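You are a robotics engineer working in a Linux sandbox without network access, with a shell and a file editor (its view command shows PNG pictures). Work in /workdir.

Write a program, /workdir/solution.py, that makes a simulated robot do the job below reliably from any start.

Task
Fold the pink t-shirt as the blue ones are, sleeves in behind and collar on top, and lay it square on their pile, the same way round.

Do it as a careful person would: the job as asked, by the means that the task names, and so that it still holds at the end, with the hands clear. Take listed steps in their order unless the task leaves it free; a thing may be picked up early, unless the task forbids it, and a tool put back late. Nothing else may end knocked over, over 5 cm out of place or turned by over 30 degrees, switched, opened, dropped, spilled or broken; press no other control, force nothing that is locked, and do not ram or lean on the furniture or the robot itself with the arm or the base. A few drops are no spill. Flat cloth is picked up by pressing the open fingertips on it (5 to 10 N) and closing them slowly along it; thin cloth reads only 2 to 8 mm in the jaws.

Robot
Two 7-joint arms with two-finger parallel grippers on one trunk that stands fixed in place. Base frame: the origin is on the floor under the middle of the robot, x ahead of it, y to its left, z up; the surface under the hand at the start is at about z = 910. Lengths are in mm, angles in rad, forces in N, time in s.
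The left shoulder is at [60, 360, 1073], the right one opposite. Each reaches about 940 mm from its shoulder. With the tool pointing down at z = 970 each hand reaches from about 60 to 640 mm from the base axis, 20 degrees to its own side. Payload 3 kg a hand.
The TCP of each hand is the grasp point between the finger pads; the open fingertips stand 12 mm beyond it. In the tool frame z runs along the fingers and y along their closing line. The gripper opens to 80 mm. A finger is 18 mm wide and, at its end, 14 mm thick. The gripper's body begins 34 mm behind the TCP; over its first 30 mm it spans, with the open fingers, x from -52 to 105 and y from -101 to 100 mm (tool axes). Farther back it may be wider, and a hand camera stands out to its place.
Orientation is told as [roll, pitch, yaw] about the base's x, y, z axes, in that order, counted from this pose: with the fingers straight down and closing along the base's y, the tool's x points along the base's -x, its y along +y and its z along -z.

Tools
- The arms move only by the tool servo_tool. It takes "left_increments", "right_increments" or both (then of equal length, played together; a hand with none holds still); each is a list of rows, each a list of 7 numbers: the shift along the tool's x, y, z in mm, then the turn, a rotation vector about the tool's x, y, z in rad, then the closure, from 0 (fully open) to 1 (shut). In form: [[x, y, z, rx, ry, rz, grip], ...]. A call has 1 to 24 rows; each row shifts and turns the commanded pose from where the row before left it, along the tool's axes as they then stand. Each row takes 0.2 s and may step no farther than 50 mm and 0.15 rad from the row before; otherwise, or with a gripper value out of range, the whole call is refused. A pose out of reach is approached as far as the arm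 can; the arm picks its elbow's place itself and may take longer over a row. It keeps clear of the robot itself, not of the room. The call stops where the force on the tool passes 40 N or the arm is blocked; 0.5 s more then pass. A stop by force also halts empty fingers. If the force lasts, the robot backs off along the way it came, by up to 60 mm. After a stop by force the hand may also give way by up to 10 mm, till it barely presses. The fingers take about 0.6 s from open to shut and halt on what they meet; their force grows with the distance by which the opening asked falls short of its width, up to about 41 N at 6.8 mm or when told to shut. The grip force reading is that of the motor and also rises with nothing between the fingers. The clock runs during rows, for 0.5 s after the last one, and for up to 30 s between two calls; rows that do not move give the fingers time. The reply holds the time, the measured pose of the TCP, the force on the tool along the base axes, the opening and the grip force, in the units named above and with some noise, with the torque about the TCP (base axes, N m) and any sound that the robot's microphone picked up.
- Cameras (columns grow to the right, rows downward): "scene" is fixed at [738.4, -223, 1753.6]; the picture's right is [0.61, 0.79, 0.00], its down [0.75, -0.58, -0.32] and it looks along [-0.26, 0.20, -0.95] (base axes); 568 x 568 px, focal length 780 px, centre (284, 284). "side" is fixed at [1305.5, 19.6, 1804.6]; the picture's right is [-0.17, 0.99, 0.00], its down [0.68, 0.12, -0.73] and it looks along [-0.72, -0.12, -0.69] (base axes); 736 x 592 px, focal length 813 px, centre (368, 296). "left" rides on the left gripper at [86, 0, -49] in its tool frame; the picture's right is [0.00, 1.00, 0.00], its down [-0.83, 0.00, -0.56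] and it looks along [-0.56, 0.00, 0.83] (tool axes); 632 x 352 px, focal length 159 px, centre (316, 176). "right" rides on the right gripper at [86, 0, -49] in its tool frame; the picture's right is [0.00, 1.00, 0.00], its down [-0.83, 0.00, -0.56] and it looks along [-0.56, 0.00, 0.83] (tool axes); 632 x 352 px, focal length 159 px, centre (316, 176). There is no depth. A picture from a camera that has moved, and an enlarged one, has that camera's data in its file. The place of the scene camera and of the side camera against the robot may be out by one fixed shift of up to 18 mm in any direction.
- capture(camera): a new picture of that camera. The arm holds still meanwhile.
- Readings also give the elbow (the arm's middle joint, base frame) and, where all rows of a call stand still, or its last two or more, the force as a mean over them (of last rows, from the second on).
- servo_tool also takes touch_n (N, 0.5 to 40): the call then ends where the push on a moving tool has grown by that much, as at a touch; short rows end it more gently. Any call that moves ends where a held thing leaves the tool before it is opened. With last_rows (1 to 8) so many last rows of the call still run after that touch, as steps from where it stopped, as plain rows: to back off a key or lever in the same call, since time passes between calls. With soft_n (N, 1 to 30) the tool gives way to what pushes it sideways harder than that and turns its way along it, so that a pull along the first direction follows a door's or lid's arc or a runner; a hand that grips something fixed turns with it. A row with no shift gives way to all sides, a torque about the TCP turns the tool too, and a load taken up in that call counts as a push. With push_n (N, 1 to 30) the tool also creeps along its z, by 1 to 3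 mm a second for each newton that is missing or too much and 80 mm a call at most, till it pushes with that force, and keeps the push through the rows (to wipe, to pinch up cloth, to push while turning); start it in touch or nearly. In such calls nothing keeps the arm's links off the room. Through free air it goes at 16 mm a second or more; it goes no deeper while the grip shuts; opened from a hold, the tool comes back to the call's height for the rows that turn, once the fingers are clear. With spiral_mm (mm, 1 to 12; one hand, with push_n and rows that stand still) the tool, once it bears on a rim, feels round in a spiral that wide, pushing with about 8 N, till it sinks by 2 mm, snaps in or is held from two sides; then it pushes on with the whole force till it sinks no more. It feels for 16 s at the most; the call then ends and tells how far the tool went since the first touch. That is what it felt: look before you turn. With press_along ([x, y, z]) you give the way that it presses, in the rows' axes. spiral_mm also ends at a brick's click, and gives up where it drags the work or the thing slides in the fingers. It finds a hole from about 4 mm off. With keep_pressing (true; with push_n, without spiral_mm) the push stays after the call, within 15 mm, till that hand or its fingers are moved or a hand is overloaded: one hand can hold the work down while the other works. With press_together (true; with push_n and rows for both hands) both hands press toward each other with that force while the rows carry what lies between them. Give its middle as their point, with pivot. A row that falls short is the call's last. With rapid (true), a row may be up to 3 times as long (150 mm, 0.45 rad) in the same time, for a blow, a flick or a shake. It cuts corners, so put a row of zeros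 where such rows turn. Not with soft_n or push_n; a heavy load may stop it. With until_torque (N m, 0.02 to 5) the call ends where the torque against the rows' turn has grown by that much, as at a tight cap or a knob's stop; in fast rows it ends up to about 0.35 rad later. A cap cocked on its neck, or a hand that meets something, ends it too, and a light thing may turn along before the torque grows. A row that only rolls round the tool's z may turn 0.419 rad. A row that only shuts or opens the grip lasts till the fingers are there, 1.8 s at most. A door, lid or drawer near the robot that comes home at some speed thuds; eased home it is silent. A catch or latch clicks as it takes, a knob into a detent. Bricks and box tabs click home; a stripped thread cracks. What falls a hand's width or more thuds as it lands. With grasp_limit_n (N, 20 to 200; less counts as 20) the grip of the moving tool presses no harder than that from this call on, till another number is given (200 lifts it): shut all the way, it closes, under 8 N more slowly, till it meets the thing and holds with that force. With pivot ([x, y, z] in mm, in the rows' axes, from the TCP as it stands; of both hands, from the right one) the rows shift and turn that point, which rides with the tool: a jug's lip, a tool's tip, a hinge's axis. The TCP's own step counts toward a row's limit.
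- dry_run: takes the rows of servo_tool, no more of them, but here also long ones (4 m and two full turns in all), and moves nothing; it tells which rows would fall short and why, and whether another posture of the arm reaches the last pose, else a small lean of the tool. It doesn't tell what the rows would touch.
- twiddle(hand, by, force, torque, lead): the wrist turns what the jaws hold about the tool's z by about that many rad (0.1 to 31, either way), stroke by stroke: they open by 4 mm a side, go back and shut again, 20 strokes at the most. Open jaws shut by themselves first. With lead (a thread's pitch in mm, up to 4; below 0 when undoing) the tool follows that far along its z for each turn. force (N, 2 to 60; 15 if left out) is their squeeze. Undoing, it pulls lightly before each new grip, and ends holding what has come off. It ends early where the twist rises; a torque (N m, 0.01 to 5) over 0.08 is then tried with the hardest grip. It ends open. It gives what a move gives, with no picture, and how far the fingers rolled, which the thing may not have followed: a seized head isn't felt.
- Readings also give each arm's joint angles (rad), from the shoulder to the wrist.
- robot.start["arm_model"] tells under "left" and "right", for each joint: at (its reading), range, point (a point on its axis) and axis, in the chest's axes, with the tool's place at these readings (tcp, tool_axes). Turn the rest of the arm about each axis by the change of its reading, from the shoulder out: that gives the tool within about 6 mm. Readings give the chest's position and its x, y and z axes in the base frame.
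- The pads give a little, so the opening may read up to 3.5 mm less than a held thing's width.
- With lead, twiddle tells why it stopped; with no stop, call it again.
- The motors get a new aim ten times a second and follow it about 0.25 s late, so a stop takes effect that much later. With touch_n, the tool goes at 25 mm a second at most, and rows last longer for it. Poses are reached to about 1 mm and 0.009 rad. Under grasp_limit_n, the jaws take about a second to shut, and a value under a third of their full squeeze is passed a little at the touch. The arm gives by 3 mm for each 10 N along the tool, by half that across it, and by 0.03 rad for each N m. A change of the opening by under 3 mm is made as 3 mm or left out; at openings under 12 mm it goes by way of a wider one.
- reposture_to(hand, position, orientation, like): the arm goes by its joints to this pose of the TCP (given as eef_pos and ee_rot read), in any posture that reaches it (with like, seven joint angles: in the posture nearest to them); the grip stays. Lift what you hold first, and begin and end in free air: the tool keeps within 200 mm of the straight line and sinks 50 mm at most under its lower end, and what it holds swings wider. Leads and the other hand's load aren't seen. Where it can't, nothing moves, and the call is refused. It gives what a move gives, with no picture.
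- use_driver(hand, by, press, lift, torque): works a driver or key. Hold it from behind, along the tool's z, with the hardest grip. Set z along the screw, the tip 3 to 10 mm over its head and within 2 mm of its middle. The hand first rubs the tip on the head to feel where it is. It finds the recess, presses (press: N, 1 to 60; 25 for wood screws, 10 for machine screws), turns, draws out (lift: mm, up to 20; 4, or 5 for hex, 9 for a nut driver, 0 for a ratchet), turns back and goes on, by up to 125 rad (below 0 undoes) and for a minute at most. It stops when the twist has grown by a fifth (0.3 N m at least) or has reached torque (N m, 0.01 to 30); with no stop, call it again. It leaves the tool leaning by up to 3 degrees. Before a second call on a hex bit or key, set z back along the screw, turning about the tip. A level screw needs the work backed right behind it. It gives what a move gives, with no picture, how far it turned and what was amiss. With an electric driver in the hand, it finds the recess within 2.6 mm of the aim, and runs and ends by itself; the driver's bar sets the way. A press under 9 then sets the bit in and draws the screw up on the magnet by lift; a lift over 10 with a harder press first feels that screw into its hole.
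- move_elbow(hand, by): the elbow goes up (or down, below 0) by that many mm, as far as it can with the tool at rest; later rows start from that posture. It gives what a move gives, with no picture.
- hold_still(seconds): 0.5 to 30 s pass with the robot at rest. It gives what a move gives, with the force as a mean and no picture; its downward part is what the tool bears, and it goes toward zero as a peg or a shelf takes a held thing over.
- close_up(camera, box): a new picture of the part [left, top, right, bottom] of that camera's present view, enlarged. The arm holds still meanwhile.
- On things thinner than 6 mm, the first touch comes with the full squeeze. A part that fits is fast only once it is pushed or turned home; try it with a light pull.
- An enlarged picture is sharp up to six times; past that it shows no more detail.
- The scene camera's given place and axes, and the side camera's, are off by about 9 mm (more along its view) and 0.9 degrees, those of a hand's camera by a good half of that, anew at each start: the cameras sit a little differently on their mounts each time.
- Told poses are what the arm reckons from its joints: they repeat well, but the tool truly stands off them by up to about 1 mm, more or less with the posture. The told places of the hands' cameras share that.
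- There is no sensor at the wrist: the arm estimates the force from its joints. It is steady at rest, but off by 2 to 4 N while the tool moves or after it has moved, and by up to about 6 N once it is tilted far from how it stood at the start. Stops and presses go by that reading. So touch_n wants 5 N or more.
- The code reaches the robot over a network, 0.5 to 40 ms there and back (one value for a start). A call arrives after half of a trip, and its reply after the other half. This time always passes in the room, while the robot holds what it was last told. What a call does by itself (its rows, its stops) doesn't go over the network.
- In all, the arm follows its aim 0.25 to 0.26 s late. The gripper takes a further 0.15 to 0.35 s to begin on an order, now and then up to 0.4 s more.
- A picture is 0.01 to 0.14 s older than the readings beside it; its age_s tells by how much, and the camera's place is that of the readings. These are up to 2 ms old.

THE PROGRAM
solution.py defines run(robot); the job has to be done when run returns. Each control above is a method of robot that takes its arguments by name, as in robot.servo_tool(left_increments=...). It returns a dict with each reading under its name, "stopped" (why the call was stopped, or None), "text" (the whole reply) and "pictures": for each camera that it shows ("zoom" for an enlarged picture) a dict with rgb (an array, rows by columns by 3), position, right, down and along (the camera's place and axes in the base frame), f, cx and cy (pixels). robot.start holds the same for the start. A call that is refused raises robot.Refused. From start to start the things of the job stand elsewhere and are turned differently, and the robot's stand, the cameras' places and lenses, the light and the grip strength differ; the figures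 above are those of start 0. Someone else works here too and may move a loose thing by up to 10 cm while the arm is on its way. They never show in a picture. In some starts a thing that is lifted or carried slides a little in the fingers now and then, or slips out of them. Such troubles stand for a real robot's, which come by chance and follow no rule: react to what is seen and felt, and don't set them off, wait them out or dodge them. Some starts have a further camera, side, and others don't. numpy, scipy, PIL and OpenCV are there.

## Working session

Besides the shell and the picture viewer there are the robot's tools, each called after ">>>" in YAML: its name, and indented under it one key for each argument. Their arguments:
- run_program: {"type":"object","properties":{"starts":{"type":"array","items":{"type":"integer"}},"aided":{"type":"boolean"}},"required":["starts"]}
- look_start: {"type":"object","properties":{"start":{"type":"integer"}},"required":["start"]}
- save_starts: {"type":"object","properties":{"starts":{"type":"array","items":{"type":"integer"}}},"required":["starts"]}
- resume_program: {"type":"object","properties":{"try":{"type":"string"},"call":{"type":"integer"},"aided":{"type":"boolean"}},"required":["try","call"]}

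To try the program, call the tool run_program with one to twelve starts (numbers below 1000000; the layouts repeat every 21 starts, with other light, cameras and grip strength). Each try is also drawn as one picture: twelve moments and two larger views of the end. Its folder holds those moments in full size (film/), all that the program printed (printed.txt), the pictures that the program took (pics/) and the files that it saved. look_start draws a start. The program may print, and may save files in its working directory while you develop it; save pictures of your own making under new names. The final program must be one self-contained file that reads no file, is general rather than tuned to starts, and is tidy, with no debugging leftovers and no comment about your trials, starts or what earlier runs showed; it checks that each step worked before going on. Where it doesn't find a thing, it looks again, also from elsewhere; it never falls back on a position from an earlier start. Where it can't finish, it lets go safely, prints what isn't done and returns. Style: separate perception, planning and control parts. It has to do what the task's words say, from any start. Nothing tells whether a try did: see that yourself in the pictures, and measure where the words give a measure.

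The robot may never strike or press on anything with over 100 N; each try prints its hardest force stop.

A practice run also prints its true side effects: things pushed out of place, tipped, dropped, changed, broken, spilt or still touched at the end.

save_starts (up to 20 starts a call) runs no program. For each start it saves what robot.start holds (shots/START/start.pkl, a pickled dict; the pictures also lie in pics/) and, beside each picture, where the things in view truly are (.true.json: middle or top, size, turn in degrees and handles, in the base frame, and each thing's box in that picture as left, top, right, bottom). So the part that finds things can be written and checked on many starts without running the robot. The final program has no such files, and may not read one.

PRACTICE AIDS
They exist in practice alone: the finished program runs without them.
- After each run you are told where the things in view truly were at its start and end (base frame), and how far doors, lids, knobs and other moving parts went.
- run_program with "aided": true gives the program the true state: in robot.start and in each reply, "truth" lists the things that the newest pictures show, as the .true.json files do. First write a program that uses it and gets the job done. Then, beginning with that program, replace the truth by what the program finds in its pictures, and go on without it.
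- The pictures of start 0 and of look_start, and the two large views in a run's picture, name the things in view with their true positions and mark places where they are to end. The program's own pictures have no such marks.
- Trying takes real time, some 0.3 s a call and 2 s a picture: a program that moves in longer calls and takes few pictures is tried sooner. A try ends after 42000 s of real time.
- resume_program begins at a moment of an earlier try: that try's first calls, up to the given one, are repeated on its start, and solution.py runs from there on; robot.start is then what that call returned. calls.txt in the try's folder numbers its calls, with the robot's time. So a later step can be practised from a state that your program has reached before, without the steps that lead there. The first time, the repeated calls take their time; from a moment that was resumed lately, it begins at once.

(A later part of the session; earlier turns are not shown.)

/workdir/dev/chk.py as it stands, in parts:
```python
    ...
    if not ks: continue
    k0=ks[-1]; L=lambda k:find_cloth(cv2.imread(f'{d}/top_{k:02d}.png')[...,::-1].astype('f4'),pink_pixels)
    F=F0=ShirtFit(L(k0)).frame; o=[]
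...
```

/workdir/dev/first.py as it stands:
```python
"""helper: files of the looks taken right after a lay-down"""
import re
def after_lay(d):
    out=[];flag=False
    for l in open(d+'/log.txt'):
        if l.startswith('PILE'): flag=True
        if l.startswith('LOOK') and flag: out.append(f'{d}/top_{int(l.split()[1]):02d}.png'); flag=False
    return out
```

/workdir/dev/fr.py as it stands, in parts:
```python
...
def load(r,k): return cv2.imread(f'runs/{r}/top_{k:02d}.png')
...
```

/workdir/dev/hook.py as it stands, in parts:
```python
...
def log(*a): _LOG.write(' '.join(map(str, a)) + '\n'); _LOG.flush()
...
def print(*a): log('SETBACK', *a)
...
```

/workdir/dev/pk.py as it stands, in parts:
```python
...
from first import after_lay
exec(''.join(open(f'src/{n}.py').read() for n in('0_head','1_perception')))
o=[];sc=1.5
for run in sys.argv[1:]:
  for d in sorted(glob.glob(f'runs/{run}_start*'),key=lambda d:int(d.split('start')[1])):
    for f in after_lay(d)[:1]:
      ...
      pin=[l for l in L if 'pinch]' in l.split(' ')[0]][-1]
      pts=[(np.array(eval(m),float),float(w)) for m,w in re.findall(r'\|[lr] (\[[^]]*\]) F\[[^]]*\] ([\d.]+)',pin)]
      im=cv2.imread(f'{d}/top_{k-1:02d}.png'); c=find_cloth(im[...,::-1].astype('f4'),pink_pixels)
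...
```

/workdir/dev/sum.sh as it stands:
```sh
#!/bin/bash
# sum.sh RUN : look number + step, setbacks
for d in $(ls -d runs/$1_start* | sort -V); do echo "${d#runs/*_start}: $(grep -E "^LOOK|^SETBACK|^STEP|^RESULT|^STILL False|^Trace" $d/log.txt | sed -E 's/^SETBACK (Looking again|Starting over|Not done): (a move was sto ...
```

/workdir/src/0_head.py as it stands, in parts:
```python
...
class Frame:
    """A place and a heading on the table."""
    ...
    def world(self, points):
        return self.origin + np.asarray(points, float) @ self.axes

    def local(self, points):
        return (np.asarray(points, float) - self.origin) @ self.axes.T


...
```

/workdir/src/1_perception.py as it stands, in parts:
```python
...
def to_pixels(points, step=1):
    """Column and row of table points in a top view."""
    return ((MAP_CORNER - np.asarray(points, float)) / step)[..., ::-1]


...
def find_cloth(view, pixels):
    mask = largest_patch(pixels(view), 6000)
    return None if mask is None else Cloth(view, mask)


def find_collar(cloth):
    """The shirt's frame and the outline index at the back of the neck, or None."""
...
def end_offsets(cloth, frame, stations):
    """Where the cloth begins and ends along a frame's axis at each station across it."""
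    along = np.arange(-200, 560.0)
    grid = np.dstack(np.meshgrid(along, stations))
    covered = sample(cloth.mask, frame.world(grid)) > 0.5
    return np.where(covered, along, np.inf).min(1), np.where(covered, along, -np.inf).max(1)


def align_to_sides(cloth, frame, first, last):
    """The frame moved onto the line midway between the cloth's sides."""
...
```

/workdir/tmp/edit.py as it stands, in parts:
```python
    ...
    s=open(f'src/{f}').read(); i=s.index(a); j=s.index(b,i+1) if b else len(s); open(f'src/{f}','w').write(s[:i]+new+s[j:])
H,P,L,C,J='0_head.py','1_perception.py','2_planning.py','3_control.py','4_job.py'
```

>>> run_program:
  starts: [42,22,44,25,51,29,33,55,35,38,39,40]
  aided: true

```text
start 42: the program ran to its end; ended at 452 s after 285 calls; force stops 0; side effects: none; picture: runs/020_start42/film.png
truly, at the start (base frame, mm): pink t-shirt middle [701.0, -168.0, 944.0], its own corners (two of the hem, then the upper outer ends) [[637.0, -171.0, 912.0], [693.0, -163.0, 911.0], [741.0, -261.0, 911.0], [653.0, -99.0, 911.0]], the middle of its top edge [791.0, -180.0, 911.0], 20% lying open; folded blue t-shirt middle [497.0, 97.0, 941.0], turned -83.0 degrees; folded blue t-shirt middle [509.0, 106.0, 920.0], turned -86.0 degrees
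truly, at the end (base frame, mm): pink t-shirt middle [599.0, -87.0, 926.0], its own corners (two of the hem, then the upper outer ends) [[628.0, 37.0, 917.0], [556.0, 12.0, 924.0], [540.0, -295.0, 919.0], [625.0, -52.0, 927.0]], the middle of its top edge [707.0, -137.0, 912.0], 37% lying open; folded blue t-shirt middle [497.0, 96.0, 941.0], turned -80.0 degrees; folded blue t-shirt middle [508.0, 108.0, 920.0], turned -83.0 degrees

start 22: the program ran to its end; ended at 520 s after 362 calls; force stops 0; side effects: none; picture: runs/020_start22/film.png
truly, at the start (base frame, mm): pink t-shirt middle [603.0, -62.0, 944.0], its own corners (two of the hem, then the upper outer ends) [[543.0, -40.0, 912.0], [598.0, -54.0, 911.0], [605.0, -163.0, 911.0], [585.0, 20.0, 911.0]], the middle of its top edge [682.0, -107.0, 911.0], 20% lying open; folded blue t-shirt middle [429.0, 201.0, 941.0], turned -96.0 degrees; folded blue t-shirt middle [439.0, 198.0, 920.0], turned -99.0 degrees
truly, at the end (base frame, mm): pink t-shirt middle [519.0, -104.0, 915.0], its own corners (two of the hem, then the upper outer ends) [[769.0, -173.0, 918.0], [654.0, 73.0, 913.0], [333.0, 75.0, 911.0], [511.0, -320.0, 911.0]], the middle of its top edge [337.0, -173.0, 912.0], 92% lying open; folded blue t-shirt middle [430.0, 197.0, 941.0], turned -95.0 degrees; folded blue t-shirt middle [440.0, 196.0, 920.0], turned -97.0 degrees

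start 44: the program ran to its end; ended at 503 s after 325 calls; force stops 0; side effects: none; picture: runs/020_start44/film.png
truly, at the start (base frame, mm): pink t-shirt middle [658.0, -101.0, 944.0], its own corners (two of the hem, then the upper outer ends) [[595.0, -93.0, 912.0], [651.0, -94.0, 911.0], [682.0, -199.0, 911.0], [622.0, -25.0, 911.0]], the middle of its top edge [745.0, -128.0, 911.0], 20% lying open; folded blue t-shirt middle [424.0, 166.0, 941.0], turned -88.0 degrees; folded blue t-shirt middle [434.0, 171.0, 920.0], turned -91.0 degrees
truly, at the end (base frame, mm): pink t-shirt middle [409.0, 165.0, 967.0], its own corners (two of the hem, then the upper outer ends) [[485.0, 201.0, 953.0], [476.0, 112.0, 953.0], [401.0, 155.0, 970.0], [411.0, 201.0, 967.0]], the middle of its top edge [532.0, 170.0, 953.0], 28% lying open; folded blue t-shirt middle [418.0, 165.0, 941.0], turned -88.0 degrees; folded blue t-shirt middle [428.0, 170.0, 920.0], turned -90.0 degrees

start 25: the program ran to its end; ended at 482 s after 304 calls; force stops 0; side effects: none; picture: runs/020_start25/film.png
truly, at the start (base frame, mm): pink t-shirt middle [570.0, -149.0, 944.0], its own corners (two of the hem, then the upper outer ends) [[507.0, -141.0, 912.0], [563.0, -142.0, 911.0], [594.0, -247.0, 911.0], [534.0, -73.0, 911.0]], the middle of its top edge [657.0, -176.0, 911.0], 20% lying open; folded blue t-shirt middle [501.0, 103.0, 941.0], turned -87.0 degrees; folded blue t-shirt middle [512.0, 108.0, 920.0], turned -90.0 degrees
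truly, at the end (base frame, mm): pink t-shirt middle [398.0, -291.0, 924.0], its own corners (two of the hem, then the upper outer ends) [[292.0, -312.0, 915.0], [317.0, -365.0, 924.0], [382.0, -245.0, 939.0], [345.0, -246.0, 921.0]], the middle of its top edge [309.0, -344.0, 912.0], 26% lying open; folded blue t-shirt middle [506.0, 101.0, 941.0], turned -86.0 degrees; folded blue t-shirt middle [518.0, 108.0, 920.0], turned -89.0 degrees

start 51: the program ran to its end; ended at 495 s after 306 calls; force stops 0; side effects: none; picture: runs/020_start51/film.png
truly, at the start (base frame, mm): pink t-shirt middle [566.0, -47.0, 944.0], its own corners (two of the hem, then the upper outer ends) [[505.0, -26.0, 912.0], [560.0, -39.0, 911.0], [570.0, -148.0, 911.0], [546.0, 35.0, 911.0]], the middle of its top edge [645.0, -91.0, 911.0], 20% lying open; folded blue t-shirt middle [426.0, 185.0, 941.0], turned -82.0 degrees; folded blue t-shirt middle [438.0, 196.0, 920.0], turned -84.0 degrees
truly, at the end (base frame, mm): pink t-shirt middle [402.0, -201.0, 924.0], its own corners (two of the hem, then the upper outer ends) [[288.0, -182.0, 927.0], [314.0, -266.0, 918.0], [390.0, -176.0, 916.0], [356.0, -160.0, 927.0]], the middle of its top edge [305.0, -246.0, 912.0], 27% lying open; folded blue t-shirt middle [442.0, 182.0, 941.0], turned -76.0 degrees; folded blue t-shirt middle [452.0, 194.0, 920.0], turned -79.0 degrees

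start 29: the program ran to its end; ended at 466 s after 299 calls; force stops 0; side effects: none; picture: runs/020_start29/film.png
truly, at the start (base frame, mm): pink t-shirt middle [681.0, -118.0, 944.0], its own corners (two of the hem, then the upper outer ends) [[621.0, -141.0, 912.0], [671.0, -116.0, 911.0], [748.0, -194.0, 911.0], [613.0, -68.0, 911.0]], the middle of its top edge [770.0, -101.0, 911.0], 20% lying open; folded blue t-shirt middle [542.0, 153.0, 941.0], turned -92.0 degrees; folded blue t-shirt middle [552.0, 155.0, 920.0], turned -95.0 degrees
truly, at the end (base frame, mm): pink t-shirt middle [528.0, -234.0, 916.0], its own corners (two of the hem, then the upper outer ends) [[780.0, -258.0, 917.0], [659.0, -14.0, 918.0], [389.0, -75.0, 912.0], [544.0, -461.0, 916.0]], the middle of its top edge [366.0, -300.0, 912.0], 87% lying open; folded blue t-shirt middle [541.0, 156.0, 941.0], turned -92.0 degrees; folded blue t-shirt middle [551.0, 156.0, 920.0], turned -94.0 degrees

start 33: the program ran to its end; ended at 485 s after 311 calls; force stops 0; side effects: none; picture: runs/020_start33/film.png
truly, at the start (base frame, mm): pink t-shirt middle [700.0, -55.0, 944.0], its own corners (two of the hem, then the upper outer ends) [[637.0, -44.0, 912.0], [694.0, -48.0, 911.0], [720.0, -154.0, 911.0], [668.0, 23.0, 911.0]], the middle of its top edge [786.0, -85.0, 911.0], 20% lying open; folded blue t-shirt middle [468.0, 182.0, 941.0], turned -89.0 degrees; folded blue t-shirt middle [478.0, 186.0, 920.0], turned -91.0 degrees
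truly, at the end (base frame, mm): pink t-shirt middle [573.0, -67.0, 919.0], its own corners (two of the hem, then the upper outer ends) [[783.0, -79.0, 928.0], [611.0, 82.0, 964.0], [464.0, 32.0, 925.0], [574.0, -297.0, 928.0]], the middle of its top edge [405.0, -149.0, 913.0], 68% lying open; folded blue t-shirt middle [469.0, 181.0, 941.0], turned -88.0 degrees; folded blue t-shirt middle [479.0, 186.0, 920.0], turned -91.0 degrees

start 55: the program ran to its end; ended at 435 s after 260 calls; force stops 0; side effects: none; picture: runs/020_start55/film.png
truly, at the start (base frame, mm): pink t-shirt middle [621.0, -148.0, 944.0], its own corners (two of the hem, then the upper outer ends) [[560.0, -165.0, 912.0], [612.0, -144.0, 911.0], [681.0, -229.0, 911.0], [559.0, -91.0, 911.0]], the middle of its top edge [711.0, -139.0, 911.0], 20% lying open; folded blue t-shirt middle [516.0, 101.0, 941.0], turned -83.0 degrees; folded blue t-shirt middle [527.0, 111.0, 920.0], turned -85.0 degrees
truly, at the end (base frame, mm): pink t-shirt middle [514.0, -343.0, 927.0], its own corners (two of the hem, then the upper outer ends) [[392.0, -150.0, 912.0], [528.0, -268.0, 916.0], [651.0, -470.0, 917.0], [418.0, -281.0, 911.0]], the middle of its top edge [593.0, -352.0, 923.0], 36% lying open; folded blue t-shirt middle [496.0, 107.0, 941.0], turned -83.0 degrees; folded blue t-shirt middle [508.0, 117.0, 920.0], turned -85.0 degrees

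start 35: the program ran to its end; ended at 493 s after 319 calls; force stops 0; side effects: none; picture: runs/020_start35/film.png
truly, at the start (base frame, mm): pink t-shirt middle [678.0, -72.0, 944.0], its own corners (two of the hem, then the upper outer ends) [[614.0, -74.0, 912.0], [670.0, -66.0, 911.0], [717.0, -165.0, 911.0], [630.0, -2.0, 911.0]], the middle of its top edge [768.0, -84.0, 911.0], 20% lying open; folded blue t-shirt middle [418.0, 215.0, 941.0], turned -89.0 degrees; folded blue t-shirt middle [428.0, 219.0, 920.0], turned -91.0 degrees
truly, at the end (base frame, mm): pink t-shirt middle [545.0, -113.0, 915.0], its own corners (two of the hem, then the upper outer ends) [[633.0, 96.0, 937.0], [741.0, -163.0, 928.0], [517.0, -348.0, 921.0], [345.0, 40.0, 914.0]], the middle of its top edge [372.0, -208.0, 912.0], 85% lying open; folded blue t-shirt middle [418.0, 215.0, 941.0], turned -89.0 degrees; folded blue t-shirt middle [428.0, 219.0, 920.0], turned -91.0 degrees

start 38: the program ran to its end; ended at 238 s after 168 calls; force stops 0; side effects: none; picture: runs/020_start38/film.png
truly, at the start (base frame, mm): pink t-shirt middle [610.0, -28.0, 944.0], its own corners (two of the hem, then the upper outer ends) [[550.0, -50.0, 912.0], [601.0, -25.0, 911.0], [676.0, -104.0, 911.0], [543.0, 23.0, 911.0]], the middle of its top edge [699.0, -12.0, 911.0], 20% lying open; folded blue t-shirt middle [458.0, 255.0, 941.0], turned -92.0 degrees; folded blue t-shirt middle [468.0, 256.0, 920.0], turned -95.0 degrees
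truly, at the end (base frame, mm): pink t-shirt middle [434.0, 254.0, 965.0], its own corners (two of the hem, then the upper outer ends) [[528.0, 286.0, 956.0], [505.0, 169.0, 959.0], [450.0, 170.0, 969.0], [483.0, 239.0, 963.0]], the middle of its top edge [553.0, 254.0, 953.0], 30% lying open; folded blue t-shirt middle [458.0, 255.0, 941.0], turned -92.0 degrees; folded blue t-shirt middle [468.0, 256.0, 920.0], turned -95.0 degrees

start 39: the program ran to its end; ended at 442 s after 286 calls; force stops 0; side effects: none; picture: runs/020_start39/film.png
truly, at the start (base frame, mm): pink t-shirt middle [717.0, -72.0, 944.0], its own corners (two of the hem, then the upper outer ends) [[655.0, -60.0, 912.0], [711.0, -65.0, 911.0], [736.0, -171.0, 911.0], [686.0, 6.0, 911.0]], the middle of its top edge [802.0, -103.0, 911.0], 20% lying open; folded blue t-shirt middle [536.0, 206.0, 941.0], turned -87.0 degrees; folded blue t-shirt middle [547.0, 212.0, 920.0], turned -90.0 degrees
truly, at the end (base frame, mm): pink t-shirt middle [741.0, -148.0, 924.0], its own corners (two of the hem, then the upper outer ends) [[523.0, -61.0, 912.0], [729.0, 56.0, 924.0], [845.0, -157.0, 945.0], [757.0, -250.0, 920.0]], the middle of its top edge [865.0, -232.0, 925.0], 47% lying open; folded blue t-shirt middle [550.0, 193.0, 941.0], turned -78.0 degrees; folded blue t-shirt middle [560.0, 205.0, 920.0], turned -81.0 degrees

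start 40: the program ran to its end; ended at 321 s after 207 calls; force stops 0; side effects: none; picture: runs/020_start40/film.png
truly, at the start (base frame, mm): pink t-shirt middle [626.0, -71.0, 944.0], its own corners (two of the hem, then the upper outer ends) [[563.0, -60.0, 912.0], [620.0, -64.0, 911.0], [647.0, -170.0, 911.0], [594.0, 7.0, 911.0]], the middle of its top edge [712.0, -101.0, 911.0], 20% lying open; folded blue t-shirt middle [458.0, 195.0, 941.0], turned -88.0 degrees; folded blue t-shirt middle [469.0, 200.0, 920.0], turned -90.0 degrees
truly, at the end (base frame, mm): pink t-shirt middle [445.0, 198.0, 967.0], its own corners (two of the hem, then the upper outer ends) [[519.0, 252.0, 966.0], [520.0, 164.0, 957.0], [445.0, 199.0, 960.0], [477.0, 263.0, 972.0]], the middle of its top edge [568.0, 188.0, 953.0], 28% lying open; folded blue t-shirt middle [456.0, 195.0, 941.0], turned -88.0 degrees; folded blue t-shirt middle [466.0, 200.0, 920.0], turned -90.0 degrees
```

```bash
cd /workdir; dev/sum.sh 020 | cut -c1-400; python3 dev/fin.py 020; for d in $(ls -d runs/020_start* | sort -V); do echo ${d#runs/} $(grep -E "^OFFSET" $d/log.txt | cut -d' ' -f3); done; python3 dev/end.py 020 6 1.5
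```

```text
22:  1pu 2sh 3he 4 5 6 7 8 9<the shirt lies on the pile, but it is creased>[shirt lies on the pile] 10ha 11si 12si 13ha 14si 15he 16ov 17sh 18ov[fingers closed on noth] 19ov[fingers closed on noth] 20ov[fingers closed on noth] 21he 22he[wall cap.]
25:  1pu 2sh 3he 4 5 6 7 8 9 10<good>[FORCED.] 11ha 12si 13si 14he 15sh 16 17 18[wall cap.]
29:  1pu 2sh 3sh 4he 5 6 7 8[cloth slipped out of t] 9[sides do not lie strai] 10ha 11si 12he 13si 14sh 15ha 16si 17he 18ov 19sh[wall cap.]
33:  1pu 2sh 3sh 4he 5 6 7 8 9 10<good>[FORCED.] 11ha 12si 13he 14ov[fingers closed on noth] 15ov[fingers closed on noth] 16ov[fingers closed on noth] 17si 18he 19ov[fingers closed on noth] 20ov[a move fell short.][wall cap.]
35:  1pu 2sh 3sh 4he 5sh 6ov[fingers closed on noth] 7 8 9 10 11 12 13 14[sides do not lie strai] 15ha 16si 17si 18sh[stopped in row 12 (lef] 19sh[a move fell short.] 20sh[a move fell short.] 21ha 22si 23he[wall cap.]
38:  1pu 2sh 3he 4ov[fingers closed on noth] 5 6 7 8 9 10<good>[The pink t-shirt is fo]
39:  1pu 2sh 3sh 4he 5ov[fingers closed on noth] 6 7 8 9 10<the shirt lies on the pile, but its size is not that of the others>[shirt lies on the pile] 11ha[fingers closed on noth] 12ha[fingers closed on noth] 13ha[fingers closed on noth] 14ha[fingers closed on noth] 15ha[a move fell short.] 16ha[fingers closed on noth] 17ha[a move fell short.] 18ha 19si 20si[wall cap.]
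40:  1pu 2sh 3si 4he 5sh 6he 7ov[fingers closed on noth] 8 9 10 11 12<good>[The pink t-shirt is fo]
42:  1pu 2sh 3sh 4he 5sh 6he 7 8 9 10 11<good>[FORCED.] 12ha[fingers closed on noth] 13ha[fingers closed on noth] 14ha 15si 16si 17si 18sh[wall cap.]
44:  1pu 2sh 3sh 4he 5 6 7 8 9<good>[FORCED.] 10ha 11si 12si 13he 14sh 15 16 17 18 19[wall cap.]
51:  1pu 2sh 3he 4 5 6 7 8 9<good>[FORCED.] 10ha[fingers closed on noth] 11ha 12si 13si 14he 15sh 16 17 18 19 20[wall cap.]
55:  1pu 2sh 3sh 4he 5 6 7 8 9 10 11<good>[FORCED.] 12ha[fingers closed on noth] 13ha[fingers closed on noth] 14ha 15si 16si 17si 18ha[wall cap.]
020s22 248x196 off [-1 -3] 1deg pile [-7 -2] out 5 fill 0.90 fl [-147   -1] cr 0.046 995.0 ['it is crease']
020s25 241x187 off [-5  1] 5deg pile [-1  0] out 5 fill 0.92 fl [-139   10] cr 0.001 990.0 []
020s33 231x184 off [-18   8] -3deg pile [ 1 -1] out 9 fill 0.93 fl [-147    2] cr 0.007 992.0 []
020s38 238x201 off [-12   0] -3deg pile [ 0 -2] out 9 fill 0.92 fl [-148    7] cr 0.007 987.0 []
020s39 247x203 off [-8 -1] 2deg pile [-4  1] out 7 fill 0.87 fl [-148    5] cr 0.001 988.0 ['its size is ']
020s40 242x184 off [8 2] 1deg pile [-4 -1] out 5 fill 0.94 fl [-155   -4] cr 0.000 990.0 []
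020s42 228x176 off [0 3] -2deg pile [-2 -4] out 8 fill 0.97 fl [-151   -7] cr 0.001 995.0 []
020s44 228x188 off [8 2] -2deg pile [-8 -1] out 3 fill 0.95 fl [-145    3] cr 0.003 990.0 []
020s51 245x188 off [1 3] -0deg pile [-5  0] out 13 fill 0.92 fl [-156    9] cr 0.010 993.0 []
020s55 226x194 off [ 5 -1] -0deg pile [-5 -1] out 4 fill 0.95 fl [-135    0] cr 0.000 991.0 []
020_start22 4.8 -6.0
020_start25 9.5 2.2
020_start29
020_start33 -0.2
020_start35
020_start38 19.5 -0.8
020_start39 14.5 5.5
020_start40 3.0
020_start42 -2.2 -3.8
020_start44 2.8 -1.5
020_start51 1.5
020_start55 0.5
```

View /workdir/tmp/a.png

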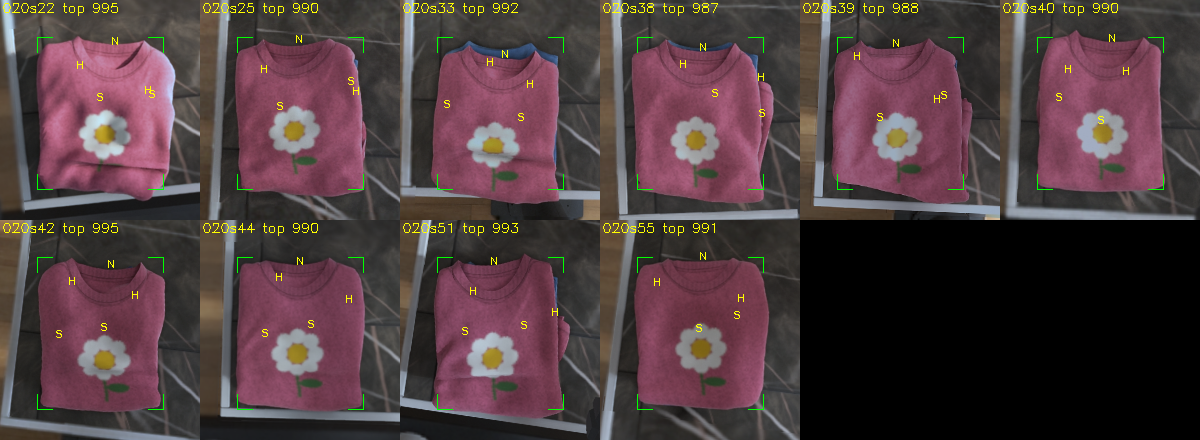

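```bash
cd /workdir && python3 dev/end.py 018 7 1.8 && cp tmp/a.png tmp/b.png && python3 dev/end.py 019 7 1.8 && python3 -c "
import cv2,numpy as np
cv2.imwrite('tmp/b.png',np.vstack([cv2.imread('tmp/b.png'),cv2.imread('tmp/a.png')]))" && python3 dev/pk.py 020
```

```text
020s22 res deg 1.2 [-8. -5.] L 221/248 pk deg 1.7 pinch [72. 76.] [ 73. -73.] line deg 0.0 w 6.6 5.9 neck [-95. -12.] z 930.0 929.0
020s25 res deg 3.8 [-7.  1.] L 222/241 pk deg -1.4 pinch [69. 72.] [ 68. -78.] line deg -0.3 w 7.4 6.3 neck [-98.   5.] z 930.0 929.0
020s33 res deg -3.6 [-17.   7.] L 234/231 pk deg -3.0 pinch [70. 73.] [ 71. -79.] line deg 0.4 w 8.9 8.9 neck [-88.  -4.] z 930.0 930.0
020s38 res deg -3.5 [-12.  -2.] L 227/238 pk deg -3.0 pinch [70. 72.] [ 70. -80.] line deg 0.2 w 8.4 8.4 neck [-88.   0.] z 930.0 930.0
020s39 res deg 1.1 [-12.   0.] L 233/247 pk deg -2.5 pinch [73. 70.] [ 73. -83.] line deg 0.1 w 7.2 8.4 neck [-85.   9.] z 933.0 929.0
020s40 res deg 0.7 [4. 1.] L 218/242 pk deg 2.9 pinch [69. 78.] [ 68. -73.] line deg -0.5 w 8.4 7.5 neck [-97.  -9.] z 931.0 931.0
020s42 res deg -1.8 [-3. -0.] L 216/228 pk deg -3.2 pinch [66. 71.] [ 66. -78.] line deg -0.0 w 8.4 8.6 neck [-96.   0.] z 930.0 930.0
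020s44 res deg -2.7 [0. 0.] L 218/228 pk deg -0.5 pinch [71. 76.] [ 70. -76.] line deg -0.7 w 7.2 7.6 neck [-92.   4.] z 931.0 930.0
020s51 res deg 0.1 [-4.  3.] L 217/245 pk deg 1.6 pinch [65. 73.] [ 66. -78.] line deg 0.2 w 8.4 8.7 neck [-94.  -7.] z 931.0 931.0
020s55 res deg -0.4 [-0. -1.] L 215/226 pk deg -0.9 pinch [68. 73.] [ 69. -78.] line deg 0.3 w 7.7 7.4 neck [-93.  -1.] z 931.0 931.0
```

View /workdir/tmp/b.png

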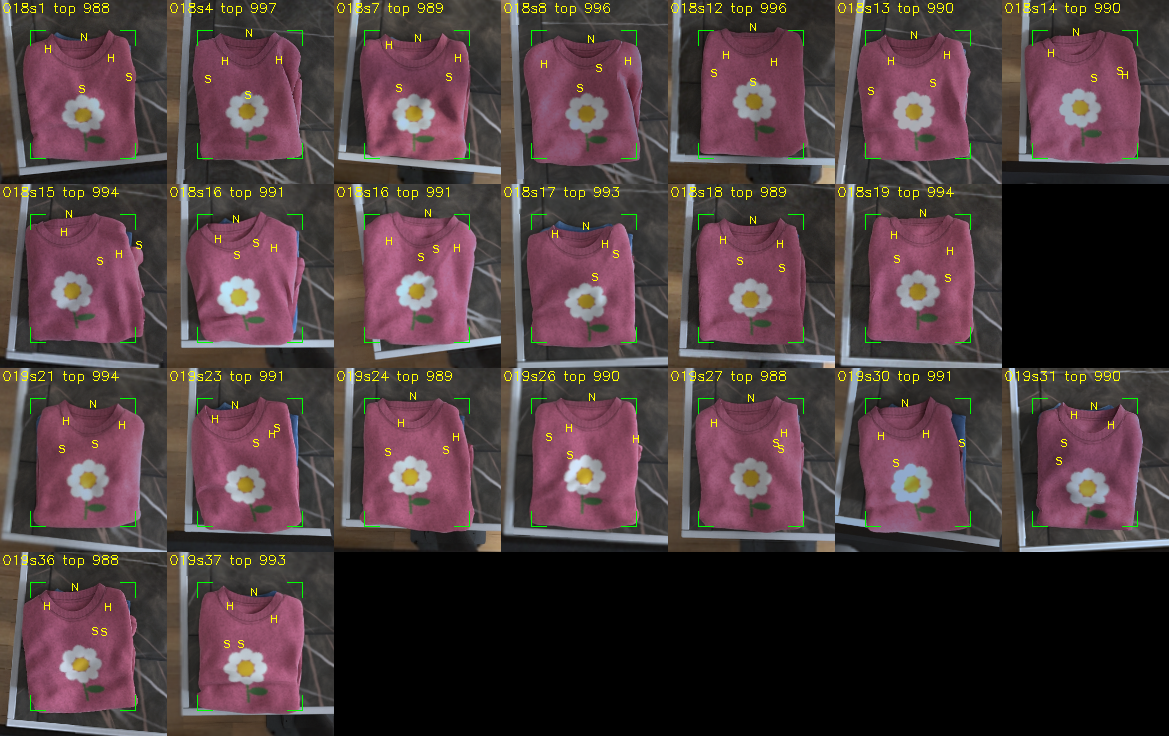

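View /workdir/tmp/a.png

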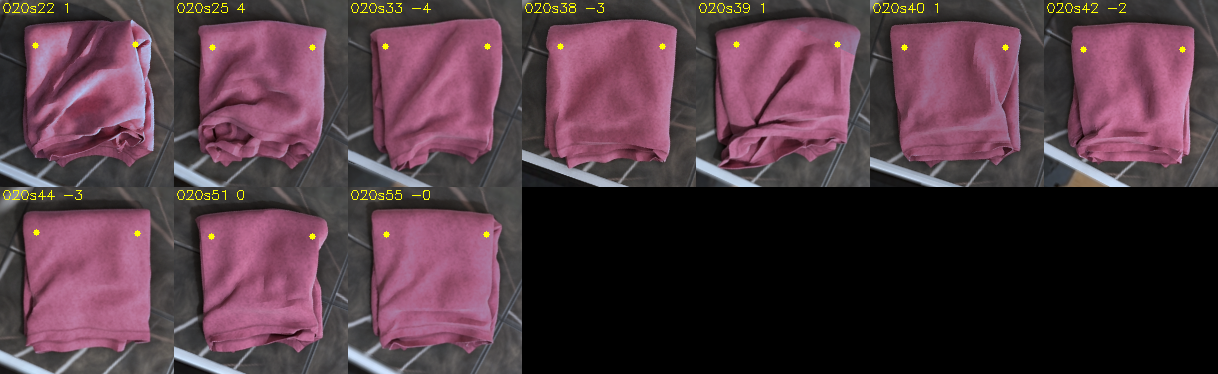

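```bash
cd /workdir && cat > dev/st.py <<'EOF'
"""st.py RUN..: the strip before the first half fold, with its pinches"""
import sys,pickle,glob,re
exec(''.join(open(f'src/{n}.py').read() for n in('0_head','1_perception')))
o=[];sc=2.2
for run in sys.argv[1:]:
  for d in sorted(glob.glob(f'runs/{run}_start*'),key=lambda d:int(d.split('start')[1])):
    L=open(d+'/log.txt').read().split('\n'); i=next((i for i,l in enumerate(L) if 'fold_in_half/carry' in l),None)
    if i is None: continue
    k=int([l for l in L[:i] if l.startswith('LOOK')][-1].split()[1]); pin=L[i-1]
    get=lambda l:[(np.array(eval(m),float),float(w)) for m,w in re.findall(r'\|[lr] (\[[^]]*\]) F\[[^]]*\] ([\d.]+)',l)]
    pts,end=get(pin),get(L[i]); q=pickle.load(open(f'{d}/top_{k:02d}.pkl','rb'))
    im=cv2.imread(f'{d}/top_{k:02d}.png'); s=find_cloth(im[...,::-1].astype('f4'),pink_pixels); col=find_collar(s); F=align_to_sides(s,col[0] if col else Frame(*q['place']),60,380)
    a,b=[F.local(p[0][:2]) for p in pts]; rims=end_offsets(s,F,np.array([a[1],b[1]])*.85)[1]
    print(d[5:].replace('_start','s'),k,'pinch',a.round(),b.round(),'rims',rims,'w',pts[0][1],pts[1][1],'z',pts[0][0][2],pts[1][0][2],'end w',end[0][1],end[1][1])
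    U,V=np.meshgrid(np.arange(125,-125,-sc),np.arange(460,-30,-sc)); M=to_pixels(F.world(np.dstack([V,U]))).astype('f4'); w=cv2.remap(cv2.GaussianBlur(im,(0,0),.7),M[...,0],M[...,1],1)
    for v in(a,b): cv2.circle(w,(int((125-v[1])/sc),int((460-v[0])/sc)),2,(0,255,255),-1)
    cv2.putText(w,d[5:].replace('_start','s'),(2,10),0,.4,(0,255,255)); o.append(w)
cols=12; o+=[o[0]*0]*(-len(o)%cols); cv2.imwrite('tmp/a.png',np.vstack([np.hstack(o[k:k+cols]) for k in range(0,len(o),cols)]))
EOF
python3 dev/st.py 019 020 | cut -c1-150
```

```text
019s21 8 pinch [380.  63.] [365. -72.] rims [419. 403.] w 5.8 3.7 z 926.0 925.0 end w 5.4 3.4
019s23 10 pinch [383.  75.] [383. -63.] rims [419. 421.] w 4.1 6.0 z 926.0 925.0 end w 4.1 5.8
019s24 8 pinch [381.  76.] [372. -73.] rims [418. 409.] w 4.1 7.0 z 926.0 927.0 end w 3.7 4.1
019s26 9 pinch [382.  74.] [381. -67.] rims [419. 418.] w 3.5 6.4 z 926.0 925.0 end w 3.5 2.6
019s27 6 pinch [383.  75.] [374. -70.] rims [420. 414.] w 4.6 4.9 z 926.0 926.0 end w 4.6 3.2
019s28 7 pinch [383.  65.] [379. -67.] rims [423. 417.] w 4.0 4.0 z 926.0 927.0 end w 3.8 0.0
019s30 6 pinch [385.  71.] [382. -63.] rims [424. 420.] w 3.2 3.2 z 926.0 926.0 end w 3.2 3.2
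019s31 13 pinch [384.  64.] [378. -71.] rims [421. 416.] w 7.2 6.8 z 926.0 928.0 end w 4.6 6.5
019s34 15 pinch [389.  76.] [376. -73.] rims [427. 413.] w 5.2 6.4 z 926.0 926.0 end w 5.0 6.2
019s36 10 pinch [385.  69.] [376. -70.] rims [422. 413.] w 6.8 6.8 z 927.0 926.0 end w 4.6 4.6
019s37 6 pinch [393.  69.] [375. -64.] rims [430. 414.] w 3.2 3.0 z 925.0 926.0 end w 3.0 3.0
020s22 7 pinch [376.  67.] [373. -66.] rims [417. 404.] w 3.5 7.0 z 925.0 926.0 end w 3.5 2.7
020s25 8 pinch [369.  65.] [369. -66.] rims [412. 403.] w 4.8 2.2 z 926.0 925.0 end w 4.8 2.2
020s29 8 pinch [376.  68.] [374. -65.] rims [420. 406.] w 5.8 0.9 z 926.0 928.0 end w 4.0 0.7
020s33 8 pinch [385.  71.] [386. -65.] rims [422. 421.] w 7.0 5.7 z 926.0 926.0 end w 4.1 3.2
020s38 8 pinch [372.  74.] [376. -72.] rims [420. 414.] w 3.8 4.6 z 927.0 926.0 end w 3.6 4.3
020s39 8 pinch [372.  80.] [373. -68.] rims [412. 404.] w 4.2 6.0 z 926.0 928.0 end w 4.2 3.6
020s40 10 pinch [377.  64.] [383. -68.] rims [418. 416.] w 3.5 6.7 z 926.0 926.0 end w 3.5 3.5
020s42 9 pinch [387.  69.] [385. -64.] rims [425. 420.] w 3.1 5.9 z 925.0 926.0 end w 3.1 3.5
020s44 7 pinch [380.  72.] [378. -73.] rims [422. 409.] w 7.2 3.1 z 927.0 925.0 end w 6.8 3.1
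020s51 7 pinch [373.  62.] [375. -71.] rims [417. 407.] w 7.4 7.8 z 927.0 926.0 end w 6.5 6.2
020s55 9 pinch [382.  64.] [380. -71.] rims [422. 413.] w 6.1 4.8 z 927.0 928.0 end w 5.1 4.8
```

View /workdir/tmp/a.png

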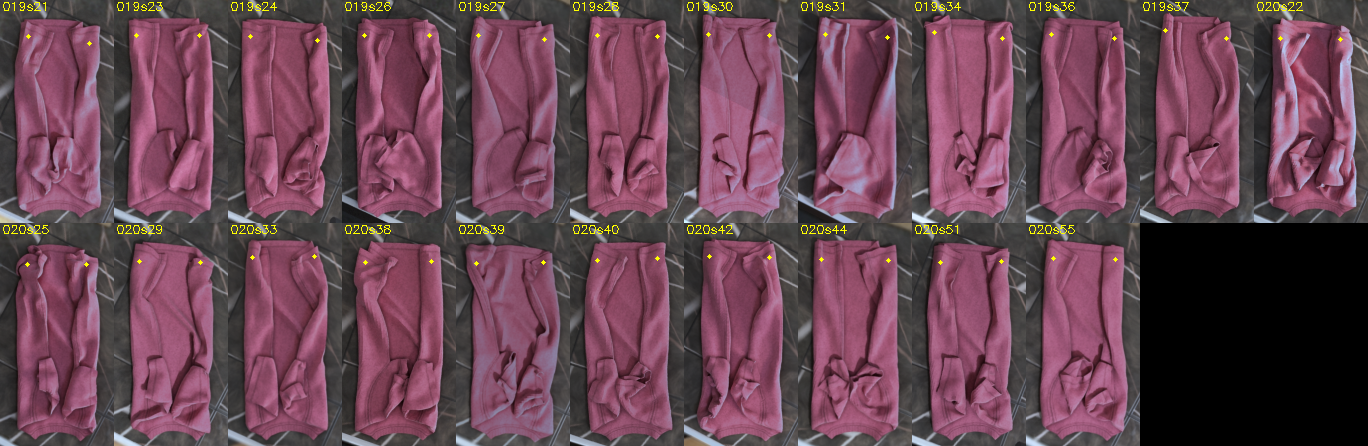

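```bash
cd /workdir && ls runs/020_start33/pics | head -3; for s in 33 51 42 55 40 44; do n=$(grep OFFSET runs/020_start$s/log.txt | tail -1 | cut -d' ' -f2); echo $s $n $(ls runs/020_start$s/pics | grep -E "^0*($n|$((n-1)))_" | grep png); done; grep -B4 -A3 OFFSET runs/020_start33/log.txt | cut -c1-150
```

```text
000_left.json
000_left.png
000_right.json
33 144
51 134
42 182
55 153 152_right.png
40 197 196_zoom.png 197_zoom.png
44 315 315_right.png
139[put_on_pile/carry] t=220.3 w=3408  |l [381, -154, 1206] F[2, -3, -3] 8.1 |r [444, -295, 1205] F[1, -1, -1] 8.4 
140[put_on_pile/carry] t=224.1 w=3532  |l [609, 255, 1199] F[2, -2, -1] 7.8 |r [608, 102, 1203] F[1, -1, 0] 8.1 
PILE [ 0.9 -0.8] -0.516 None
142[put_on_pile/carry] t=227.0 w=3646  |l [469, 257, 1062] F[2, -2, -2] 7.8 |r [469, 103, 1062] F[1, -1, -1] 8.1 
OFFSET 144 -0.2
145[put_on_pile/carry] t=229.0 w=3743  |l [385, 258, 984] F[3, -1, 1] 8.1 |r [383, 104, 983] F[1, -1, 2] 8.1 
146[put_on_pile/release] t=231.6 w=3833  |l [355, 263, 1076] F[0, 0, -1] 32.1 |r [353, 94, 1075] F[1, -1, -1] 32.1 
150[look_at_shirt/look] t=233.8 w=3844  |l [453, 184, 1292] F[-1, 0, -1] 79.9 |r [429, -519, 1249] F[0, -1, -1] 32.1 
```

```bash
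cd /workdir && cat > dev/ld.py <<'EOF'
import sys,pickle,glob,re
exec(''.join(open(f'src/{n}.py').read() for n in('0_head','1_perception')))
o=[];sc=1.7
for s in sys.argv[2:]:
    d=f'runs/{sys.argv[1]}_start{s}'; L=[l.split() for l in open(d+'/log.txt') if l.startswith(('OFFSET','RESULT'))]; L=L[:[l[0] for l in L].index('RESULT')]; n=int(L[-1][1])
    from first import after_lay
    p=pickle.load(open(after_lay(d)[0][:-4]+'.pkl','rb')); F=Frame(*p['pile'][:2])
    U,V=np.meshgrid(np.arange(170,-170,-sc),np.arange(190,-150,-sc)); P=to_pixels(F.world(np.dstack([V,U]))).astype('f4')
    pile=sorted(glob.glob(d+'/pile_*.png'),key=lambda f:int(f.split('_')[-1][:-4])); pile=[f for f in pile if int(f.split('_')[-1][:-4])<n][-1]
    for f in (pile,f'{d}/land_{n}_l.png',f'{d}/land_{n}_r.png'):
        w=cv2.remap(cv2.imread(f),P[...,0],P[...,1],1); cv2.putText(w,s+' '+f.split('/')[-1][:-4],(2,12),0,.45,(0,255,255)); o.append(w)
cv2.imwrite('tmp/a.png',np.vstack([np.hstack(o[k:k+6]) for k in range(0,len(o),6)]))
EOF
python3 dev/ld.py 020 33 55 51 40 42 38
```

```text
(no output)
```

View /workdir/tmp/a.png

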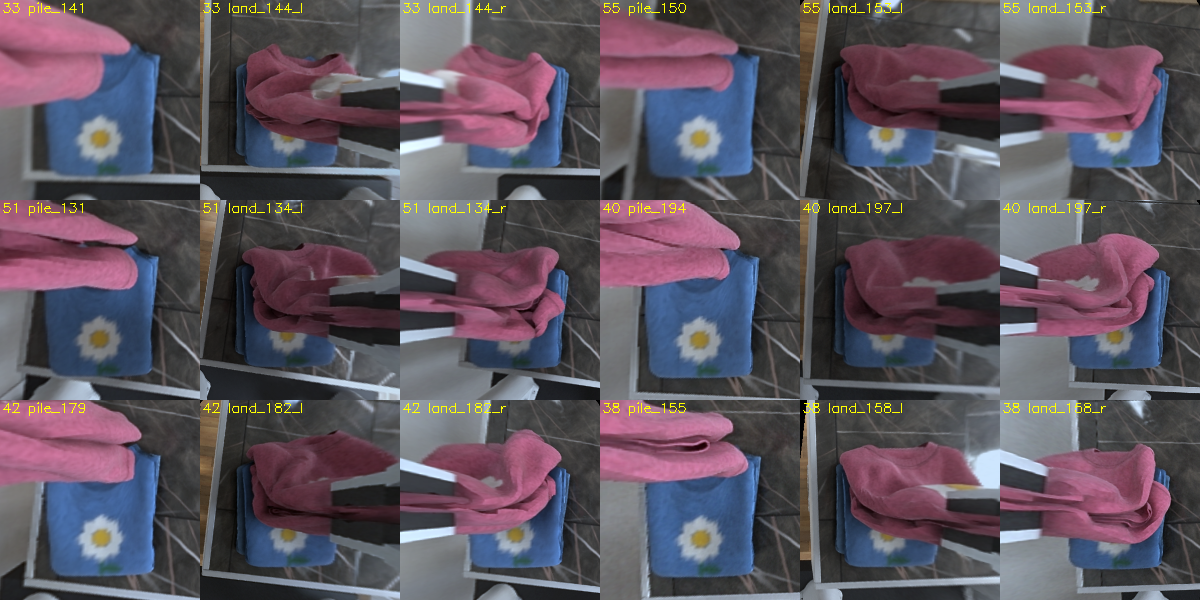

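```bash
cd /workdir && for s in 35 38 39 40 33 22; do grep -B1 -m1 "closed on nothing" runs/020_start$s/log.txt | head -1 | sed -E 's/ t=[0-9.]+ w=[0-9]+//' | cut -c1-120; done; HW=250 python3 dev/fr.py 9 3.4 020s35:0,1,2,3,4,5,6,7,8 020s39:0,1,2,3,4 020s38:0,1 020s29:3,4
```

```text
98[take/pinch]  |l [613, 129, 923] F[1, 1, 7] 2.2 |r [418, 50, 926] F[-1, 0, 5] 0.0 
69[take/pinch]  |l [635, 143, 923] F[-1, 1, 8] 0.7 |r [438, 73, 924] F[-1, -2, 7] 0.0 
79[take/pinch]  |l [735, 60, 924] F[0, 2, 7] 2.1 |r [542, -15, 924] F[-2, -2, 8] 0.0 
119[take/pinch]  |l [645, 83, 924] F[1, -1, 7] 1.7 |r [446, 17, 924] F[-1, 0, 7] 0.0 
215[take/pinch]  |l [700, 72, 923] F[-1, 2, 7] 0.0 |r [514, -9, 926] F[-2, -2, 7] 0.0 
279[take/pinch]  |l [609, 82, 923] F[0, -2, 7] 2.0 |r [418, -2, 926] F[-3, 0, 6] 0.0 
```

View /workdir/tmp/a.png

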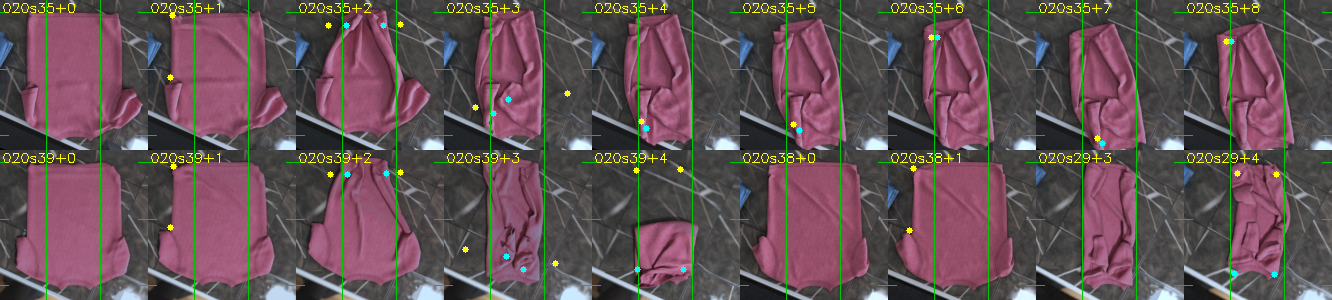

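```bash
cd /workdir && HW=200 python3 dev/fr.py 6 2.0 020s35:1,2 020s39:1,2 020s38:2 020s40:2 020s22:1 020s25:1 020s29:1 020s33:1 020s44:1 020s55:1; for s in 35 39 38 44; do grep -E "flip_edge/(carry|release)|take/pinch" runs/020_start$s/log.txt | grep -B1 -A1 -m2 "flip_edge/carry" | sed -E 's/ t=[0-9.]+ w=[0-9]+//' | cut -c1-120; done
```

```text
114[take/pinch]  |l [593, 92, 926] F[-2, 3, 8] 2.9 |r [429, -520, 1250] F[0, 0, 1] 32.0 
115[flip_edge/carry]  |l [617, 35, 936] F[0, -1, 1] 2.9 |r [429, -520, 1250] F[0, 0, 0] 32.0 
116[flip_edge/release]  |l [634, -1, 1030] F[1, 0, 0] 31.7 |r [429, -520, 1250] F[-2, 1, 0] 32.0 
--
121[take/pinch]  |l [431, 341, 1251] F[1, 0, 1] 31.7 |r [697, -131, 924] F[1, -3, 7] 2.9 
122[flip_edge/carry]  |l [431, 341, 1251] F[1, 0, 1] 31.7 |r [670, -80, 936] F[-1, -1, 2] 2.9 
123[flip_edge/release]  |l [431, 341, 1251] F[1, 0, 1] 31.7 |r [653, -44, 1029] F[-2, 0, -2] 32.0 
95[take/pinch]  |l [431, 340, 1250] F[-1, 0, 0] 32.1 |r [723, 23, 926] F[0, 2, 8] 3.3 
96[flip_edge/carry]  |l [431, 340, 1250] F[-1, 0, 0] 32.1 |r [747, -32, 936] F[0, 0, 0] 3.3 
97[flip_edge/release]  |l [431, 340, 1249] F[-1, 1, 0] 32.1 |r [765, -68, 1030] F[0, -1, -1] 32.4 
--
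102[take/pinch]  |l [430, 340, 1251] F[-1, 1, 0] 32.1 |r [828, -193, 925] F[1, -2, 8] 6.3 
103[flip_edge/carry]  |l [430, 340, 1251] F[-1, 1, 0] 32.1 |r [804, -150, 936] F[-1, -1, 1] 6.0 
104[flip_edge/release]  |l [430, 340, 1251] F[0, 1, 0] 32.1 |r [785, -114, 1030] F[0, 0, -1] 32.1 
83[take/pinch]  |l [626, 110, 925] F[-2, 3, 7] 5.0 |r [429, -520, 1250] F[0, 0, -3] 31.9 
84[flip_edge/carry]  |l [651, 42, 936] F[-1, 0, 0] 4.3 |r [429, -520, 1250] F[0, -1, -3] 31.9 
85[flip_edge/release]  |l [666, 6, 1030] F[0, 0, -2] 32.2 |r [430, -520, 1250] F[0, -1, -2] 31.9 
--
90[take/pinch]  |l [430, 342, 1249] F[-1, 0, 0] 32.2 |r [720, -122, 924] F[2, -4, 7] 3.6 
91[flip_edge/carry]  |l [430, 342, 1249] F[0, 0, 0] 32.2 |r [696, -69, 935] F[0, -3, 3] 3.1 
92[flip_edge/release]  |l [431, 341, 1249] F[-1, -1, -1] 32.2 |r [682, -32, 1029] F[0, -1, -1] 32.2 
79[take/pinch]  |l [646, 28, 924] F[1, 1, 7] 2.7 |r [431, -520, 1249] F[0, -1, 0] 31.9 
80[flip_edge/carry]  |l [667, -30, 937] F[0, 1, 0] 2.7 |r [431, -520, 1249] F[0, -1, -1] 31.9 
81[flip_edge/release]  |l [683, -67, 1030] F[1, 1, 0] 31.6 |r [431, -520, 1249] F[-1, -1, 0] 31.9 
--
86[take/pinch]  |l [430, 340, 1249] F[1, 0, 0] 31.6 |r [739, -202, 925] F[1, -2, 7] 2.5 
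87[flip_edge/carry]  |l [431, 340, 1249] F[1, 0, 0] 31.6 |r [713, -144, 936] F[0, 0, 0] 2.5 
88[flip_edge/release]  |l [431, 340, 1249] F[0, 0, 1] 31.6 |r [698, -106, 1030] F[1, -1, -1] 31.6 
```

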